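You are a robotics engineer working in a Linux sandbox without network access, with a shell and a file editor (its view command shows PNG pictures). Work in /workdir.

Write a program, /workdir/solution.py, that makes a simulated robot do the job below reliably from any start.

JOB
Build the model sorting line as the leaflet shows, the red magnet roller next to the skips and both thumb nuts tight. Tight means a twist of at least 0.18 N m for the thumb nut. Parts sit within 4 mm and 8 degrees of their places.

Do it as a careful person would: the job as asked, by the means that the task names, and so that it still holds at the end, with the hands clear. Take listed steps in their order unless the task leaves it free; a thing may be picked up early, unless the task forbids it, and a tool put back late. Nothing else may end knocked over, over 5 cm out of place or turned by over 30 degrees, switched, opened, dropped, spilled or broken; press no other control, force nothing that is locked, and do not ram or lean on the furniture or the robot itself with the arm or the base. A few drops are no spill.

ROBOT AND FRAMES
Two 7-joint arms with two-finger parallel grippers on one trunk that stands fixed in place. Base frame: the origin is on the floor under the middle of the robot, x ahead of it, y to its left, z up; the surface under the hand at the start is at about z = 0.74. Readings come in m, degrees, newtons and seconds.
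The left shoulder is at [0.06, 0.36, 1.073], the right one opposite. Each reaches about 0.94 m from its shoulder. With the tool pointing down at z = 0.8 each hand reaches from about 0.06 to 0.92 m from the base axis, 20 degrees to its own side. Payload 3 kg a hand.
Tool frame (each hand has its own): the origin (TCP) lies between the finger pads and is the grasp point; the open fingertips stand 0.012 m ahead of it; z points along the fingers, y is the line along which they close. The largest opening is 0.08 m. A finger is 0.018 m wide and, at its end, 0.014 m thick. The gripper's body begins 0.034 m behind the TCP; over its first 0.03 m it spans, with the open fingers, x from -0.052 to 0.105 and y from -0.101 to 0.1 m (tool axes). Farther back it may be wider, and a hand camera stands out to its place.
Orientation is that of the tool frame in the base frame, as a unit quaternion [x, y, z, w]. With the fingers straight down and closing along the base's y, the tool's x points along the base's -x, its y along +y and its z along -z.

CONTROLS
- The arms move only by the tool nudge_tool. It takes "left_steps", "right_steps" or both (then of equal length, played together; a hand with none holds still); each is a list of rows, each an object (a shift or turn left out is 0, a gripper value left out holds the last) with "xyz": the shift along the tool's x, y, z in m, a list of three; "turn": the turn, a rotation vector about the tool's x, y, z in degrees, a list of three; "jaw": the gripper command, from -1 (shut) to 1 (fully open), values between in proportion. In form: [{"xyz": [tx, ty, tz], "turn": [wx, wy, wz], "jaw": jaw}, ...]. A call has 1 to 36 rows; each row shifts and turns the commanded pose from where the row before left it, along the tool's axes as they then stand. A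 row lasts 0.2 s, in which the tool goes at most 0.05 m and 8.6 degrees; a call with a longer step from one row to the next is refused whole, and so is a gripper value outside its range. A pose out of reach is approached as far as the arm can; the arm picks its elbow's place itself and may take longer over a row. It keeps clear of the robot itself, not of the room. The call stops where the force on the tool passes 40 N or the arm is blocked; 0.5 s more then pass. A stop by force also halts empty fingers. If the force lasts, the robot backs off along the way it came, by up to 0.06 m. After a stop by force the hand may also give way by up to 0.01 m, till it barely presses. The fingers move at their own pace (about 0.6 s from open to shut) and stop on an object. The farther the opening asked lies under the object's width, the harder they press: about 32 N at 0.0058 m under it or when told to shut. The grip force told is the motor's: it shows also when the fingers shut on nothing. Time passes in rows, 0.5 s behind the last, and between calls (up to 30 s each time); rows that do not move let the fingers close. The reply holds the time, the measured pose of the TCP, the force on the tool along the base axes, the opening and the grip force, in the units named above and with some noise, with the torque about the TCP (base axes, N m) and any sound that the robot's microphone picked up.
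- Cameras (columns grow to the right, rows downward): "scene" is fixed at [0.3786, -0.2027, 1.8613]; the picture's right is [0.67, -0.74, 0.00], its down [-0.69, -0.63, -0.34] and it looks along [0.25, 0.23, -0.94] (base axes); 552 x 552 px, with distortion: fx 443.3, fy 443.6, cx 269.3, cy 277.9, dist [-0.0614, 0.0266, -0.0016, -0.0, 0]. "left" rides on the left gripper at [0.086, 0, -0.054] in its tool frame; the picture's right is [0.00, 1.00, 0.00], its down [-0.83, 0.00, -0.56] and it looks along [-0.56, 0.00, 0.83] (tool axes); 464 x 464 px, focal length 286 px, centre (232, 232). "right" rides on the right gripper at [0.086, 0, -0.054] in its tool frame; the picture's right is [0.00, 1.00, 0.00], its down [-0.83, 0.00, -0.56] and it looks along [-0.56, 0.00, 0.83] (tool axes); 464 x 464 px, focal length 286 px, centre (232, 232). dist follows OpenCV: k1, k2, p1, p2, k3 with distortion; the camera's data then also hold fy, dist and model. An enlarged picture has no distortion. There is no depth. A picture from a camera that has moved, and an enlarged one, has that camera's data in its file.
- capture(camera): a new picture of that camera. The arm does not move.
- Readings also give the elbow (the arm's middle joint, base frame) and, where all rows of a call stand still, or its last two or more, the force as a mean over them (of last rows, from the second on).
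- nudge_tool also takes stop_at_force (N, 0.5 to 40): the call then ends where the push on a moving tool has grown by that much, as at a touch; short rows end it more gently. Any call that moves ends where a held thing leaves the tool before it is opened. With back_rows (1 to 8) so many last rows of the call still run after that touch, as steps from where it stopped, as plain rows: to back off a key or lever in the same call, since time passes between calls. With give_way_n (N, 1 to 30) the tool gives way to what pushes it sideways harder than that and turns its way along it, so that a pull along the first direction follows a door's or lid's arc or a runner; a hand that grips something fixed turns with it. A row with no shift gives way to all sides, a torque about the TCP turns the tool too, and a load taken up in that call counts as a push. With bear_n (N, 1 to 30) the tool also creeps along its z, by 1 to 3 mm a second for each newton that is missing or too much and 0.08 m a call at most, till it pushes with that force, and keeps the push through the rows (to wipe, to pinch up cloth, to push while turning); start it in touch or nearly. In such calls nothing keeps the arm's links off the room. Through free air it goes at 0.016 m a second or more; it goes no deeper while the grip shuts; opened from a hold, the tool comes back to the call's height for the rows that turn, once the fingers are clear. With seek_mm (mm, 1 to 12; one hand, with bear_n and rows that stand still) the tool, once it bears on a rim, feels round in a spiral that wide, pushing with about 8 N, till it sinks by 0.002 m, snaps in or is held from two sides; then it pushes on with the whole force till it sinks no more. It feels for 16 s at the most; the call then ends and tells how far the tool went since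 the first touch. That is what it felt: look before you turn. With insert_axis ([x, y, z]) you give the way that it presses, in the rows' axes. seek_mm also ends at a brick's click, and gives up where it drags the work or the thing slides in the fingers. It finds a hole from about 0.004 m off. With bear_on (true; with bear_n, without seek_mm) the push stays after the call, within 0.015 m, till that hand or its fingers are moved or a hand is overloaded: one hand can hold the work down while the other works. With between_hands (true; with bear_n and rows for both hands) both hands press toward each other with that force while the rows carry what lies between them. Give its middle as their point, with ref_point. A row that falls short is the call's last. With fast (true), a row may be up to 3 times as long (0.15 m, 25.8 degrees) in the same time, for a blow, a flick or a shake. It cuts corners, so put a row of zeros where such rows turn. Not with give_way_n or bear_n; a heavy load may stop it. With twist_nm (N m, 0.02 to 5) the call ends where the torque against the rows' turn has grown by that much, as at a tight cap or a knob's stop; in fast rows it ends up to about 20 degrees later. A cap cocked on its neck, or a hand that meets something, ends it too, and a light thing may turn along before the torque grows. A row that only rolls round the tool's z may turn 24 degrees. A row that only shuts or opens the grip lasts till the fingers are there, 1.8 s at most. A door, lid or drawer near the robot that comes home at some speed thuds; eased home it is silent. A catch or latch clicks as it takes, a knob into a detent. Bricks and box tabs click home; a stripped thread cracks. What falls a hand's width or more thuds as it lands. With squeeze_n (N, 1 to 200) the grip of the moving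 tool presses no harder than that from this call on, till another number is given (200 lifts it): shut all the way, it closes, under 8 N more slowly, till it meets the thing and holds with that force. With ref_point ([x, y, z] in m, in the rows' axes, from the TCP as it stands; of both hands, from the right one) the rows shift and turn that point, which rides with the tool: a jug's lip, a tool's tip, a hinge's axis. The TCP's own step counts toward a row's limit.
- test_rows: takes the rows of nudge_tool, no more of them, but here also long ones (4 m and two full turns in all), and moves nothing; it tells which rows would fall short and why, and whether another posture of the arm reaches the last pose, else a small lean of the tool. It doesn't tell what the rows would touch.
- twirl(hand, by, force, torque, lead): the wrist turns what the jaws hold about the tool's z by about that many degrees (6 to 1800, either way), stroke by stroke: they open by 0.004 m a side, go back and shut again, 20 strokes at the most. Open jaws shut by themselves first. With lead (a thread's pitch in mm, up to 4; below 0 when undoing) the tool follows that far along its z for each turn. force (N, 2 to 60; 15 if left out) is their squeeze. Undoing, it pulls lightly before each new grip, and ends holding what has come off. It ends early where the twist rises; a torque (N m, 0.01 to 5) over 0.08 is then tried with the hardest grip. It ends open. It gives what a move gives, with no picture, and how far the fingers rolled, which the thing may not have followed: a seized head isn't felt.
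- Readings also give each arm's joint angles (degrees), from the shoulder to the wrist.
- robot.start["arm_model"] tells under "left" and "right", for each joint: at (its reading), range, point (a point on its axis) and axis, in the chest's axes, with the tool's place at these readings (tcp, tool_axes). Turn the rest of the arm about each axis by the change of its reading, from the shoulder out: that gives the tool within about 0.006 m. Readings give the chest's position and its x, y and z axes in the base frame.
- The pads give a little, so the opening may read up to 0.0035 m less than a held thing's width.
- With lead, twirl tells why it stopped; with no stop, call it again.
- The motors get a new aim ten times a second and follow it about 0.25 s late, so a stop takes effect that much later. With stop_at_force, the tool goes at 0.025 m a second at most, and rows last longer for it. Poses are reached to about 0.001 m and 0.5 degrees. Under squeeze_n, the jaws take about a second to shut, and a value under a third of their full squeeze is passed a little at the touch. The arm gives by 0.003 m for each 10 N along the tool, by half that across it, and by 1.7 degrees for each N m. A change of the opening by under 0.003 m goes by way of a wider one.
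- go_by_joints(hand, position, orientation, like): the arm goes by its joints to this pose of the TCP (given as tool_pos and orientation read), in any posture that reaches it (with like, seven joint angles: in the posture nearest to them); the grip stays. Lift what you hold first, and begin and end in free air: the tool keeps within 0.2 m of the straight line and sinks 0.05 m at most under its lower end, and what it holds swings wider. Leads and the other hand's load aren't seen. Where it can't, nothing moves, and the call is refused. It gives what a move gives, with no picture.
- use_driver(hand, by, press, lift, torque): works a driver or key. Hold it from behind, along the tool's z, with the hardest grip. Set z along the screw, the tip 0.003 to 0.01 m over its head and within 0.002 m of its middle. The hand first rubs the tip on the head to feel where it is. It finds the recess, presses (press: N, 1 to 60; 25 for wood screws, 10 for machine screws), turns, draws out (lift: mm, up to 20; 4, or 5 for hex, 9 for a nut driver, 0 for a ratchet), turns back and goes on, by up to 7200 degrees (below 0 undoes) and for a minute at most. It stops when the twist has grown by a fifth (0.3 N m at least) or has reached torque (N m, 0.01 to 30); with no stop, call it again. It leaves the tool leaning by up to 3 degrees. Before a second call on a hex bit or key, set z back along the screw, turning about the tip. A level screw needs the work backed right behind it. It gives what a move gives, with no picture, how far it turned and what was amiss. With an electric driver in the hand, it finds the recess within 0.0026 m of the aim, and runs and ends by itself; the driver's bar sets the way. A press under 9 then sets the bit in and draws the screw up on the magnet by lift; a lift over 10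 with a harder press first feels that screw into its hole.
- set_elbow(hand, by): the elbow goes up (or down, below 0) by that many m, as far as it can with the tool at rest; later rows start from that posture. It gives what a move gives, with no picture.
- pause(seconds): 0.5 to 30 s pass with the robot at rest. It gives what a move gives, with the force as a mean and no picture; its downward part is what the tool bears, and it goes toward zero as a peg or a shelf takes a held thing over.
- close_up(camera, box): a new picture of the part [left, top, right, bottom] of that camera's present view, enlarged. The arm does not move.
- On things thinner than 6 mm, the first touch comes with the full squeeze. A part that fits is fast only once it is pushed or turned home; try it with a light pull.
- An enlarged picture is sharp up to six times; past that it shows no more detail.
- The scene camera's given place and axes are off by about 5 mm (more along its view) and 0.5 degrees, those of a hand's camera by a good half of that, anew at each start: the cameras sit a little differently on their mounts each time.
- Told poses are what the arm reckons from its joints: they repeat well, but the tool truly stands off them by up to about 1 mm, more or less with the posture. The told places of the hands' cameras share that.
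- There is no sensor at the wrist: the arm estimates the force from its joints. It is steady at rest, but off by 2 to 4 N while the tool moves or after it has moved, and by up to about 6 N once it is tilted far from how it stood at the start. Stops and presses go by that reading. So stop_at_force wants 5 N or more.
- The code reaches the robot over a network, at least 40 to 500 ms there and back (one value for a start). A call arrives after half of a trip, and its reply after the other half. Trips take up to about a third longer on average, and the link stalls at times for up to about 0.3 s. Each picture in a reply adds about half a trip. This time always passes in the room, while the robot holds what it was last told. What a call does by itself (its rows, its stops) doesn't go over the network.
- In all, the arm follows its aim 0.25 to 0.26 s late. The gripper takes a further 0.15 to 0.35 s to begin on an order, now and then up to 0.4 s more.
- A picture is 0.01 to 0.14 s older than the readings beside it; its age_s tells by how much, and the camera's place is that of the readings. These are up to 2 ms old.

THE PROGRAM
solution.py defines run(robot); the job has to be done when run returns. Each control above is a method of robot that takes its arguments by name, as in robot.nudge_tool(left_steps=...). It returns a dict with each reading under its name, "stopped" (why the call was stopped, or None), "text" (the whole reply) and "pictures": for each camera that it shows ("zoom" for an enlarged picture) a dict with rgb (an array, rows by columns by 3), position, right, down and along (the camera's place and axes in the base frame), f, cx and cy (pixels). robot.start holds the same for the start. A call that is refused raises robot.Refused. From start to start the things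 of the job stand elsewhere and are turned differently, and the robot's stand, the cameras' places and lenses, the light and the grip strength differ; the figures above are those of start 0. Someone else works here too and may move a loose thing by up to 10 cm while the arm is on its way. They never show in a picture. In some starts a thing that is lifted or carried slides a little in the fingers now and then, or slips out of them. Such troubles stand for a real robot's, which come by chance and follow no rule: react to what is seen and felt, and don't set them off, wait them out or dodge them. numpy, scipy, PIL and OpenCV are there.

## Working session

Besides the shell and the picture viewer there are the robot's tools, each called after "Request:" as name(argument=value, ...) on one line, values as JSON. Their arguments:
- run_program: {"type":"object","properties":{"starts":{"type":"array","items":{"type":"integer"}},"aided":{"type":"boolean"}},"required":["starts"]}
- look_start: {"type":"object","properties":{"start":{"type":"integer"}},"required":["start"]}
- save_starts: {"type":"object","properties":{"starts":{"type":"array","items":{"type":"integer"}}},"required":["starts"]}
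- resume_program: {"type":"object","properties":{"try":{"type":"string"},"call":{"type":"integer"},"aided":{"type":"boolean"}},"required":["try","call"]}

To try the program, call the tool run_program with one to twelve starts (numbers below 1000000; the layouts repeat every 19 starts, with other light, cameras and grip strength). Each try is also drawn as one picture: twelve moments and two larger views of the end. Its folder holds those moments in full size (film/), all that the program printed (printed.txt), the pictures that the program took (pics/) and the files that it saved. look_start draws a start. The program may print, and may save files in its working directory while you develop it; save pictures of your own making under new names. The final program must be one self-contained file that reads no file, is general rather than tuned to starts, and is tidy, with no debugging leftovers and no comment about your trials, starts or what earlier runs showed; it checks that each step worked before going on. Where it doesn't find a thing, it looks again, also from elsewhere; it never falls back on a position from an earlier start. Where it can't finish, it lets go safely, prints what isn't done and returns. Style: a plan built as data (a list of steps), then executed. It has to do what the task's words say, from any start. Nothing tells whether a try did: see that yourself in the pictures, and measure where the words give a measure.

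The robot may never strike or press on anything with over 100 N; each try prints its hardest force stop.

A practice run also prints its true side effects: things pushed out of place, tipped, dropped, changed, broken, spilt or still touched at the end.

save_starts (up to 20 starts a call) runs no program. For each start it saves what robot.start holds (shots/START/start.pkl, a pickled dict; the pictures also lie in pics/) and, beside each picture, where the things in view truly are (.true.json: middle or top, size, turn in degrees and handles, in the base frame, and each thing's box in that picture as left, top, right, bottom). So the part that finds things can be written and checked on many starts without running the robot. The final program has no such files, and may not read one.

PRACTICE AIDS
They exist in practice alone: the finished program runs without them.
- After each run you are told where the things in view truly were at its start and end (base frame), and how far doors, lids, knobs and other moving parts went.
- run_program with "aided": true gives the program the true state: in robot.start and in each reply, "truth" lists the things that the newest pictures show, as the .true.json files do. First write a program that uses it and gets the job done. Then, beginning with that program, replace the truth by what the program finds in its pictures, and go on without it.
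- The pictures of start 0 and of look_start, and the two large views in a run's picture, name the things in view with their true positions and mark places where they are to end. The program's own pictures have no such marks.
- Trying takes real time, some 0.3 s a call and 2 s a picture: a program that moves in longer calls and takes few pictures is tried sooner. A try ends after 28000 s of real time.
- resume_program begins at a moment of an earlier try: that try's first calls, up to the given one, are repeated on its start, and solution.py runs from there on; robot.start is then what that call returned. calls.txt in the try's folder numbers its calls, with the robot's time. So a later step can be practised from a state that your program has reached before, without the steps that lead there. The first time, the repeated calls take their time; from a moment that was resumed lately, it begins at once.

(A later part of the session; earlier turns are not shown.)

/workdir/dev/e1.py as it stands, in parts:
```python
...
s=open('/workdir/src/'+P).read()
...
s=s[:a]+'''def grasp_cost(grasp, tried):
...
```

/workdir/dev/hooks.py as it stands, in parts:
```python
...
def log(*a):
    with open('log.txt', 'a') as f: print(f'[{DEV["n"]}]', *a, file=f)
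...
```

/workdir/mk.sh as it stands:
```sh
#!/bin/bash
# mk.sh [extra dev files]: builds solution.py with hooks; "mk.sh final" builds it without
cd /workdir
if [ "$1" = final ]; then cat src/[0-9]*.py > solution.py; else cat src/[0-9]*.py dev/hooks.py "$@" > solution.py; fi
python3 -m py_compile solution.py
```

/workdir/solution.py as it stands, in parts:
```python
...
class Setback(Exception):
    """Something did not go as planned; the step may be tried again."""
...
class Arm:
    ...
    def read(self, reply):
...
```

```bash
cd /workdir; cat src/50_bench.py src/60_planner.py
```

```text
# ---------------------------------------------------------------------------
# What stands on the table
# ---------------------------------------------------------------------------

KIT = {FRAME: 2, ROLLER: 4, MAGNET_ROLLER: 1, YELLOW_SKIP: 1, GREEN_SKIP: 1, CHUTE: 1, PILLAR: 2, BRIDGE: 1, NUT: 2}
WELL_SEEN = 0.6
CLEARLY = 45 * MM  # by how much more evidence a part is believed to have toppled or turned over
SPARE_SPOTS = [(-150, -120), (-150, 120), (-150, 0), (145, 70), (145, -70), (0, -240), (-160, 280), (-160, -260)]


class Thing:
    """A loose part. A doubted one was missing at the last look, but is still kept clear of."""

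    def __init__(self, kind, place, doubted=False):
        self.kind, self.place, self.doubted = kind, place, doubted

    @property
    def middle(self):
        return moved(self.place, self.kind.shape.centre)


class Built:
    """A part in its seat, which is a pose in the base's frame."""

    def __init__(self, kind, seat):
        self.kind, self.seat = kind, seat


class Bench:
    """The base's pose, the parts built into it and the loose ones, as last seen."""

    def __init__(self):
        self.base, self.first_base, self.leaflet = None, None, []
        self.built, self.loose, self.overhead = [], [], []
        self.snags = []  # the tool poses at which a part was to be taken and could not be
        self.upset = False  # after a mishap, parts may be tilted and may lie on others
        self.elusive = None  # the kind that was not found lying, and may lean on something in any way

    def ground(self):
        return [(TABLE, self.base), (BOARD, self.base)]

    def standing(self, without=None):
        """All that is on or over the table, as placed shapes."""
        fixed = [] if self.base is None else [BASE, HOLDERS]
        items = [(shape, self.base) for shape in fixed if shape is not without] + self.leaflet + self.overhead
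        items += [(part.kind.shape, self.base @ part.seat) for part in self.built]
        return items + [(thing.kind.shape, thing.place) for thing in self.loose if thing is not without]

    def in_sight(self, without=None):
        """Those of them that may hide a part from a camera."""
        doubted = [thing.place for thing in self.loose if thing.doubted]
        return [(shape, place) for shape, place in self.standing(without)
                if shape is not LEAFLET and not any(place is other for other in doubted)]

    def without(self, *things):
        """The bench as it would be with some parts gone."""
        other = copy.copy(self)
        other.built = [part for part in self.built if part not in things]
        other.loose = [thing for thing in self.loose if thing not in things]
        return other

    def under(self, items):
        """The bench with a gripper over it."""
        other = copy.copy(self)
        other.overhead = items
        return other

    @contextlib.contextmanager
    def venture(self, tool):
        """Remembers a tool pose as a snag if the attempt to get there ends in a setback."""
        try:
            yield
        except Setback:
            self.snags.append(tool)
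            raise

    def in_way(self, kind, place):
        """The loose parts that lie where a part is to come down."""
        way = Obstacles([(kind.shape, lifted(place, mm)) for mm in (0, 15, 30)])
        return [thing for thing in self.loose if way.clearance([(thing.kind.shape, thing.place)], MM) < MM]

    def floor_under(self, point):
        x, y, _ = moved(inverse(self.base), point) / MM
        return moved(self.base, np.array([x, y, floor_at(x, y)]) * MM)

    def spare_places(self, kind, up):
        """Poses with room all round, in which a part could be put down with one of its directions up."""
        obstacles = Obstacles(self.standing())
        spots = [self.floor_under(moved(self.base, np.r_[spot, 0] * MM)) for spot in SPARE_SPOTS]
        spots.sort(key=lambda spot: -min([0.15] + [np.linalg.norm(thing.middle - spot) for thing in self.loose]))
        for spot, yaw in itertools.product(spots, range(0, 360, 90)):
            place = kind.resting(turn(Z, yaw) @ aligning(up, Z), spot)
            if obstacles.clearance([(kind.shape, place)], 25 * MM) >= 25 * MM:
                yield place

    def at_hand(self, kind):
        return [thing for thing in self.loose if thing.kind is kind and not thing.doubted]

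    def lacking(self, kind):
        return KIT[kind] - len(self.at_hand(kind)) - sum(part.kind is kind for part in self.built)

    def adopt(self, kind, seat):
        """Counts a loose part that sits in the seat as built; says whether there was one."""
        for thing in self.at_hand(kind):
            distance, angle = kind.off_seat(thing.place, self.base @ seat)
            if distance < 3.7 * MM and angle < 6:
                self.loose.remove(thing)
                self.built.append(Built(kind, seat))
                return True
        return False

    def find_base(self, view, level):
        """The base's pose if the view shows it, else None."""
        mask = view.mask("slate") & ~view.draw(view.fingers, grow=3)
        for pixel, area in blobs(view, mask, level):
            places = likely_places(BASE_PLATE, view, mask, pixel, level) if area > 0.012 else []
            for place, offset in itertools.product(places, (0, -5, 5)):
                rough = fit_shape(BASE, shift(offset) @ place, [view], firmness(20, (1, 1, 10)),
                                  reaches=(16, 10, 6, 3, 2, 1))
                if rough.support > 0.8:
                    return rough.place
        return None

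    def find_leaflet(self, view):
        """Places the leaflet where a view from the front shows the most print."""
        ys, zs = np.meshgrid(np.arange(-340, 340, 2), np.arange(40, 200, 2))
        pixels = view.project(moved(self.base, np.stack([262 + zs / 2, ys, zs], axis=-1) * MM))[0]
        face = cv2.remap(view.smooth.mean(axis=2), np.float32(pixels), None, cv2.INTER_LINEAR,
                         borderMode=cv2.BORDER_REPLICATE)
        inked = ramp(abs(np.gradient(np.log(face + 10), axis=1)), 0.02, 0.06).mean(axis=0)
        best = np.convolve(np.sqrt(inked), np.ones(LEAFLET_WIDTH // 2 + 2), "same").argmax()
        self.leaflet = [(LEAFLET, self.base @ shift(y=ys[0, best]))]

    def refit_base(self, views, others=()):
        """Measures the base again, for it has a little play between its stops; says False if it is not there."""
        shape = base_shape(tuple(tuple(np.round(part.seat[:2, 3] / MM)) for part in self.built if part.seat[2, 3] < 0))
        others = [*others, *(item for item in self.in_sight(BASE) if item[0] is not FRAME.shape)]
        fit = fit_shape(shape, self.base, views, firmness((1, 1, 0.4), (0.1, 0.1, 0.4)), others, (3, 2, 1, 0.5),
                        self.first_base)
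        if fit.support > WELL_SEEN:
            self.base = fit.place
        return fit.evidence > -40 * MM

    def scan(self, arm):
        """Checks the known parts against a new picture, and looks in it for those that are lacking."""
        view = arm.look()
        for thing in self.loose:
            shape, others = thing.kind.shape, self.in_sight(thing)
            share, fill = view.cover(shape, thing.place, others)
            if share > 0.5 and view.project(thing.middle)[1] < 0.4 and (thing.doubted or fill < 0.55):
                fit = fit_shape(shape, thing.place, [view], firmness(2, 2, pose(shape.centre)), others, (3, 2, 1))
                thing.doubted = fit.support < (0.8 if thing.doubted else WELL_SEEN)
                thing.place = thing.place if thing.doubted else self.grounded(thing.kind, fit.place)
        self.search(view)
        return view

    def search(self, view):
        for paint in sorted(dict.fromkeys(kind.paint for kind in KIT), key=lambda paint: paint == "black"):
            for shade in [paint] + ["lit white"] * (paint == "white" and self.upset):
                tried = []
                while self.add_one(view, paint, view.mask(shade), tried):
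                    pass

    def add_one(self, view, paint, mask, tried):
        """Tries to make out one more lacking part of a paint in a mask; says whether there may be more to try."""
        kinds = [kind for kind in KIT if kind.paint == paint and self.lacking(kind) > 0]
        if not kinds:
            return False
        level = moved(self.base, Z * BOARD_TOP * MM)[2]
        parts = [item for item in self.in_sight() if item[0] not in (BASE, HOLDERS)]
        known = view.draw(view.fingers, grow=3) | view.draw(parts, paint, grow=3)
        if paint in ("black", "white"):
            known |= view.draw([*self.leaflet, (LABEL, self.base)], grow=3)
        votes = np.where(known | (view.draw(parts) & ~mask), 0.4, mask)
        for pixel, area in blobs(view, mask & ~known, level):
            x, y, _ = moved(inverse(self.base), view.on_level(pixel, level + 15 * MM))
            largest = 5 * max(kind.shape.radius for kind in kinds) ** 2
            if (2e-4 < area < largest and -0.4 < x < 0.33 and abs(y) < 0.65
                    and all(np.linalg.norm(pixel - other) > 5 for other in tried)):
                tried.append(pixel)
                guesses = [(kind, place) for height in self.levels(view, pixel) for kind in kinds
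                           for place in likely_places(kind, view, votes, pixel, height, kind is self.elusive)]
                self.make_out(view, guesses)
                return True
        return False

    def levels(self, view, pixel):
        """The heights at which a part that shows at a pixel may lie."""
        floor = self.floor_under(view.on_level(pixel, self.base[2, 3]))[2]
        yield floor
        props = Obstacles(self.in_sight())
        for level in floor + np.arange(15, 120, 15) * MM if self.upset else ():
            spot = view.on_level(pixel, level + 10 * MM)[:2]
            near = ((props.low[:, :2] - 35 * MM < spot) & (spot < props.high[:, :2] + 35 * MM)).all(axis=1)
            if (near & (abs(props.high[:, 2] - level - 12 * MM) < 20 * MM)).any():
                yield level

    def make_out(self, view, guesses):
        """Fits the guesses, first to the view and then to an enlargement, and keeps the best if it is good."""
        others, close = self.in_sight(), view
        sink, tilt = (8, 15) if self.upset else (3, 4)
        for reaches, least in (((8, 5, 3, 2), 0.5), ((3, 2, 1, 0.5), WELL_SEEN)):
            fits = []
            for kind, place in guesses:
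                upright = inverse(place) @ pose(moved(place, kind.shape.centre))
                firm = firmness((15, 15, sink), (tilt, tilt, 15), upright)
                fit = fit_shape(kind.shape, place, [close], firm, others, reaches, known=False)
                share, fill = view.cover(kind.shape, fit.place, others)
                lean, toppled = kind.off_rest(fit.place), fit.place[2, 2] < 0.7 and kind.spindle is None
                shown = share > (0.45 if lean < 25 else 0.65) and fill > 0.6
                if fit.support > least and shown and self.could_lie(kind, fit.place):
                    fits.append((fit.evidence - lean * MM - CLEARLY * toppled, kind, fit.place))
            if not fits:
                return
            guesses = [(kind, place) for _, kind, place in sorted(fits, key=lambda fit: -fit[0])]
            kind, place = guesses[0]
            guesses += [(kind, place @ alias) for alias in (*kind.aliases, kind.over)]
            if close is view and least < WELL_SEEN:
                close = view.arm.close_up(view, moved(place, kind.shape.corners))
        found = Thing(kind, self.grounded(kind, place))
        doubted = {np.linalg.norm(thing.middle - found.middle): thing for thing in self.loose
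                   if thing.kind is kind and thing.doubted}
        if len(doubted) >= self.lacking(kind) or min(doubted, default=np.inf) < kind.shape.radius:
            self.loose.remove(doubted[min(doubted)])
        self.loose.append(found)

    def could_lie(self, kind, place):
        """Whether a part could rest so: near something that bears it, and not sunk into anything."""
        fixed = Obstacles([*self.ground(), *self.leaflet, (SLAB, self.base)])
        parts = Obstacles([item for item in self.in_sight() if item[0] not in (BASE, HOLDERS)])
        return (fixed.clearance([(kind.shape, lifted(place, 8))], MM) > 0
                and parts.clearance([(SPECK, place @ pose(kind.shape.centre))], MM) > 0
                and Obstacles(self.ground() + self.standing()).clearance([(kind.shape, place)], 9 * MM) < 8 * MM)

    def grounded(self, kind, place):
        """A measured pose, raised if it lies partly under the table or the board."""
        corners = moved(inverse(self.base) @ place, kind.shape.corners) / MM
        floor = min(floor_at(x, y) for x, y, _ in corners)
        return lifted(kind.righted(place), max(0.0, min(floor, BOARD_TOP) - corners[:, 2].min()))

    def examine(self, arm, thing):
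        """Measures a loose part again from close by, unless it is hidden, and says whether it is still there."""
        view, kind = self.scan(arm), thing.kind
        if thing in self.loose:
            fit = self.sight(view, kind, [thing.place], thing)
            if fit.support >= WELL_SEEN:
                thing.place, thing.doubted = self.grounded(kind, fit.place), False
            elif view.cover(kind.shape, thing.place, self.in_sight(thing))[0] > 0.25:
                thing.doubted = True
                self.search(view)
        return thing in self.at_hand(kind)

    def sight(self, view, kind, starts, thing=None):
        """The best fit of a part from several starting poses, in an enlargement of the view."""
        close = view.arm.close_up(view, np.vstack([moved(start, kind.shape.corners) for start in starts]))
        firm, others = firmness(2.5, 2.5, pose(kind.shape.centre)), self.in_sight(thing)
        starts = starts + [starts[0] @ alias for alias in kind.aliases]
        fits = [fit_shape(kind.shape, start, [close], firm, others) for start in starts]
        best = max(fits, key=lambda fit: fit.evidence)
        over = fit_shape(kind.shape, best.place @ kind.over, [close], firm, others)
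        return over if over.evidence > best.evidence + CLEARLY and kind.spindle is None else best


def floor_at(x, y):
    """The height of what a loose part would lie on, all in mm in the base's frame."""
    for solid in (BASE.solids[0], BOARD.solids[0]):
        low, high = solid.corners.min(axis=0) / MM, solid.corners.max(axis=0) / MM
        if low[0] < x < high[0] and low[1] < y < high[1]:
            return high[2]
    return TABLE_TOP


def blobs(view, mask, level):
    """The patches of a mask, largest first: a pixel in each and its area (m2) at the level."""
    mask = cv2.morphologyEx(np.uint8(mask), cv2.MORPH_OPEN, np.ones((3, 3), np.uint8))
    _, _, stats, pixels = cv2.connectedComponentsWithStats(mask)
    found = [(pixel, count * (view.project(view.on_level(pixel, level))[1] / view.focal) ** 2)
             for pixel, count in zip(pixels[1:], stats[1:, cv2.CC_STAT_AREA])]
    return sorted(found, key=lambda blob: -blob[1])


# ---------------------------------------------------------------------------
# Choosing grasps and ways
# ---------------------------------------------------------------------------

STEEPEST = 62  # how far (degrees) the tool may be tilted at the table
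MEETING = np.array([-150, 0, 160])  # where (mm, in the base's frame) one hand gives a part to the other


class Stance(NamedTuple):
    """Where the tool takes or leaves a part, and how wide the fingers are to open there."""
    cost: float
    tool: np.ndarray
    opening: float
    place: np.ndarray


class Site:
    """A part's pose among its surroundings, where it is to be taken (with a lean, if need be) or left.

    The margin is the least room (mm) for the hand; the fingers need a fifth of it.
    """

    def __init__(self, bench, kind, place, thing=None, margin=3.0):
        self.kind, self.place, self.thing, self.taking = kind, place, thing, thing is not None
        self.margin, self.snags = margin * MM, bench.snags if self.taking else []
        self.ground, self.others = Obstacles(bench.ground()), Obstacles(bench.standing(thing))
        self.part = Obstacles([(kind.shape, place)])
        self.foot = moved(place, kind.shape.corners)[:, 2].min()

    def stance(self, arm, grasp, limit=np.inf, swing=180):
        """The cheapest stance that is within reach, clear of everything and costs less than the limit, or None.

        Swing is how far (degrees) the hand may turn from how it now stands.
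        """
        best, places = None, self.place @ self.kind.twins
        tools = places @ grasp.tool
        tilts = np.degrees(np.arccos(np.clip(-tools[:, 2, 2], -1, 1)))
        turning = np.degrees(np.arccos(np.clip(tools[:, :3, 0] @ arm.tool[:3, 0], -1, 1)))
        snagged = sum((np.linalg.norm(tools[:, :3, 3] - snag[:3, 3], axis=1) < 10 * MM)
                      & (abs(tools[:, :3, 1] @ snag[:3, 1]) > 0.9) for snag in self.snags)
        costs = tilts / 45 + turning / 900 + np.where(snagged < 2, 2 * snagged, np.inf)
        for index in np.argsort(costs):
            if costs[index] >= limit:
                break
            if tilts[index] > STEEPEST or turning[index] > swing or tools[index, 1, 3] * arm.side < -ACROSS:
                continue
            closing, spot = tools[index, :3, 1], tools[index, :3, 3]
            outward = np.cross(closing * (closing @ (spot - arm.shoulder)), Z)
            for lean in (0, 3, 6, 9, 13) if self.taking else (0,):
                tool = turned_about(tools[index], turn(outward, lean), np.r_[spot[:2], self.foot])
                strain = arm.strain(tool)
                if costs[index] + lean / 8 + strain < limit:
                    tightness, opening = self.tightness(tool, grasp.width)
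                    cost = costs[index] + lean / 8 + strain + tightness
                    if cost < limit:
                        limit, best = cost, Stance(cost, tool, opening, places[index])
                if strain < 0.3:
                    break
        return best

    def tightness(self, tool, width):
        """A cost for how little room the gripper has, and the opening that leaves the most."""
        back, high = way_out(tool)
        poses = [tool, tool @ shift(z=-10), back, lifted(back, 22), high]
        hands = [(HAND, at) for at in poses]
        hand_room = 10 * MM
        for obstacles in (self.ground, self.part, self.others):
            hand_room = obstacles.clearance(hands, hand_room) if hand_room > self.margin else 0
        if hand_room <= self.margin or self.ground.clearance(fingers(tool, width), self.margin) < self.margin / 3:
            return np.inf, None
        best, best_room = None, self.margin / 5
        for extra in (20, 14, 10, 7, 5, 3, 2) if self.taking else (12, 8, 5, 3, 2):
            opening = min(width + extra * MM, WIDEST)
            pair = [finger for at in poses for finger in fingers(at, opening)]
            room = self.part.clearance(pair, self.others.clearance(pair, 6 * MM))
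            if room > best_room:
                best, best_room = opening, room
            if room > 5.5 * MM:
                break
        if best is None:
            return np.inf, None
        return 2.5 * ramp(hand_room, 10 * MM, 0) ** 2 + 1.5 * ramp(best_room, 4 * MM, 0), best


class Move(NamedTuple):
    arm: Arm
    thing: Thing
    grasp: Grasp
    cost: float


def grasp_cost(grasp, tried):
    """A grasp's cost, which grows each time that it or one like it is tried."""
    return grasp.cost + sum(other.width == grasp.width and gap(other.tool, grasp.tool)[0] < 6 * MM for other in tried)


def best_move(arms, bench, things, seat, tried):
    """The arm, loose part and grasp by which one of the things gets to the seat most easily, or None."""
    sources = [Site(bench, thing.kind, thing.place, thing) for thing in things]
    goal = Site(bench.without(*things) if len(things) == 1 else bench, things[0].kind, seat)
    grasps = [(grasp_cost(grasp, tried), grasp) for grasp in goal.kind.grasps if not grasp.makeshift]
    limit, best = np.inf, None
    for (cost, grasp), arm in itertools.product(sorted(grasps, key=lambda pair: pair[0]), arms):
        reached = [source for source in sources if source.place[1, 3] * arm.side > -ACROSS - source.kind.shape.radius]
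        leave = reached and goal.stance(arm, grasp, limit - cost)
        for source in reached if leave else ():
            take = source.stance(arm, grasp, limit - cost - leave.cost)
            if take:
                best = Move(arm, source.thing, grasp, cost + take.cost + leave.cost)
                limit = best.cost - 0.05
    return best


def ways_to_take(arms, bench, thing, tried):
    """Every arm and grasp by which a loose part can be taken at all, the easiest first."""
    source, moves = Site(bench, thing.kind, thing.place, thing), []
    for arm, grasp in itertools.product(arms, thing.kind.grasps):
        stance = source.stance(arm, grasp)
        if stance:
            moves.append(Move(arm, thing, grasp, stance.cost + grasp_cost(grasp, tried)))
    return sorted(moves, key=lambda move: move.cost)


def spare_stance(bench, arm, held, ups, margin):
    """An easy stance that puts a held part down where there is room, with the first direction up that can be."""
    best = None
    for up in ups:
        if angle_between(held.grasp.tool[:3, 2], -up) < STEEPEST + 1 and best is None:
            for place in bench.spare_places(held.kind, up):
                limit = best.cost - 0.5 if best else np.inf
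                best = Site(bench, held.kind, place, margin=margin).stance(arm, held.grasp, limit) or best
    return best


def best_drag(arms, bench, thing):
    """An arm, the pose of its shut fingertips on a loose part, and a step that draws it into the open; or None."""
    def merit(step):
        gaps = [others.clearance([(shape, pose(step * part) @ lifted(thing.place, 4))], 40 * MM) for part in (0.5, 1)]
        reach = max(arm.posture(pose(thing.middle + step) @ DOWN)[0] for arm in arms)
        return gaps[1] + 1.5 * min(0, reach - 30 * MM) if min(gaps) > 0 else -np.inf

    shape, others = thing.kind.shape, Obstacles(bench.standing(thing))
    skin = np.vstack([moved(thing.place, solid.skin) for solid in shape.solids])
    steps = [moved(turn(Z, yaw), X * mm * MM) for mm in (12, 25, 45) for yaw in range(0, 360, 30)]
    for step in sorted((step for step in steps if merit(step) > -np.inf), key=merit, reverse=True)[:16]:
        spot = thing.middle - unit(step) * 6 * MM
        spot[2] = skin[np.linalg.norm((skin - spot)[:, :2], axis=1) < 12 * MM, 2].max()
        tools = [(arm, pose(spot) @ turn(Y, -lean) @ turn(Z, yaw) @ DOWN @ shift(z=-12))
                 for arm, lean, yaw in itertools.product(arms, (0, 15, 30), range(0, 360, 30))]
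        for arm, tool in sorted(tools, key=lambda pair: pair[0].strain(pair[1]) + 10 * pair[1][2, 2]):
            way = [pose(step * part) @ lifted(tool, mm) for part in (0, 0.5, 1) for mm in (-4, 15, 40)]
            if all(arm.strain(at) < np.inf and others.clearance(gripper(at, 0), 3 * MM) > 2 * MM for at in way):
                return arm, tool, step
    return None


class Handover(NamedTuple):
    """How the part is to hang between the hands, the grasp that takes it over, and how wide each hand opens."""
    place: np.ndarray
    grasp: Grasp
    giver_opening: float
    taker_opening: float


def grasps_for(bench, arm, kind, seat):
    """The grasps with which an arm can set a part into a seat, each with its cost there."""
    goal = Site(bench, kind, seat)
    stances = [(grasp, goal.stance(arm, grasp)) for grasp in kind.grasps if not grasp.makeshift]
    return [(grasp, grasp.cost + stance.cost) for grasp, stance in stances if stance]


def best_handover(bench, giver, held, taker, grasps):
    """How the other hand can take a held part over with one of the grasps, the hands meeting in a V; or None."""
    (kind, first), options = held, []
    for (grasp, cost), twin in itertools.product(grasps, kind.twins):
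        second = grasp._replace(tool=twin @ grasp.tool)
        one, other = first.tool[:3, 2], second.tool[:3, 2]
        spread = angle_between(one, other)
        if 70 < spread < 150:
            up, left = -unit(one + other), unit(one - other) * taker.side
            between = pose((first.tool[:3, 3] + second.tool[:3, 3]) / 2, np.c_[np.cross(left, up), left, up])
            place = pose(moved(bench.base, MEETING * MM)) @ inverse(between)
            strain = giver.strain(place @ first.tool) + taker.strain(place @ second.tool)
            if strain < np.inf:
                options.append((cost + strain + abs(spread - 100) / 40, place, second))
    best, limit = None, np.inf
    for cost, place, second in sorted(options, key=lambda option: option[0]):
        hands = [gripper(place @ grasp.tool, grasp.width) for grasp in (first, second)]
        if cost < limit and Obstacles(hands[0]).clearance(hands[1], 4 * MM) >= 4 * MM:
            rooms = [Site(bench.under(hand), kind, place, margin=8).tightness(place @ grasp.tool, grasp.width)
                     for hand, grasp in zip(hands[::-1], (first, second))]
            if cost + rooms[0][0] + rooms[1][0] < limit:
                best, limit = Handover(place, second, rooms[0][1], rooms[1][1]), cost + rooms[0][0] + rooms[1][0] - 0.3
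    return best


def roundabout(arms, bench, things, seat, tried):
    """A move after which a part can be put down upright, or else be handed over, or at least be turned; or None."""
    for thing in things:
        cleared, kind = bench.without(thing), thing.kind
        moves = ways_to_take(arms, bench, thing, tried)
        takers = {arm: (other, grasps_for(bench, other, kind, seat)) for arm, other in (arms, arms[::-1]) if moves}
        sequels = (lambda arm, held: spare_stance(cleared, arm, held, [Z], margin=3),
                   lambda arm, held: best_handover(cleared, arm, held, *takers[arm]),
                   lambda arm, held: spare_stance(cleared, arm, held, kind.rests, margin=3))
        for sequel, move in itertools.product(sequels, moves):
            if sequel(move.arm, Held(kind, move.grasp)):
                return move
    return None


def hindrances(plan, near, limit):
    """As few of the near parts as have to be gone for a plan to cost less than the limit; none if nothing helps."""
    def helps(gone):
        move = gone and plan(*gone)
        return move and move.cost < limit

    if not helps(near):
        return []
    for thing in near[::-1]:
        fewer = [other for other in near if other is not thing]
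        near = fewer if helps(fewer) else near
    return near


def free_way(bench, arm, goal, opening):
    """Poses that lead up, across and down to the goal, clear of all that is known to stand about."""
    def bulk(tool):
        return arm.bulk(tool, opening)

    def lowest(tool):
        return min(moved(place, shape.corners)[:, 2].min() for shape, place in bulk(tool))

    def raised(tool, height):
        return pose(Z * max(0.0, height - lowest(tool))) @ tool

    obstacles = Obstacles(bench.standing())
    hop = arm.sweep(arm.tool, goal)
    if len(hop) <= 2 and all(obstacles.clearance(bulk(tool), 3 * MM) > 2 * MM for tool in hop):
        return hop
    floor = min(lowest(arm.tool), lowest(goal)) if bench.base is None else moved(bench.base, Z * 92 * MM)[2]
    for drawn_in, height in itertools.product((0, 0.1, 0.2), floor + np.array([0, 0.03, 0.05, 0.08])):
        start, end = raised(arm.tool, height), raised(goal, height)
        inward = pose(-X * drawn_in)
        across = [raised(tool, height) for tool in arm.sweep(inward @ start, inward @ end)]
        if drawn_in:
            parts = np.linspace(0.2, 1, 5)
            across = [*(pose(-X * drawn_in * part) @ start for part in parts), *across,
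                      *(pose(-X * drawn_in * (1 - part)) @ end for part in parts)]
        room = min([15 * MM] + [0.8 * obstacles.clearance(bulk(tool), 20 * MM) for tool in (start, end)
                                if height > floor + 0.07])
        risen_clear = obstacles.clearance(bulk(start), MM) > 0
        if risen_clear and all(obstacles.clearance(bulk(tool), room) >= room for tool in across):
            return [start, start, *across, goal]
    raise Setback("there is no free way")
```

```bash
cd /workdir; ./mk.sh dev/drop.py; mkdir -p /tmp/smoke && cd /tmp/smoke && python3 - <<'E'
import sys; sys.path.insert(0,'/workdir')
import solution as s
s.log('hello', 1); print(open('log.txt').read())
try: raise s.Setback('x')
except s.Setback as e: print('ok', e)
E
```

```text
[0] hello 1

ok x
```

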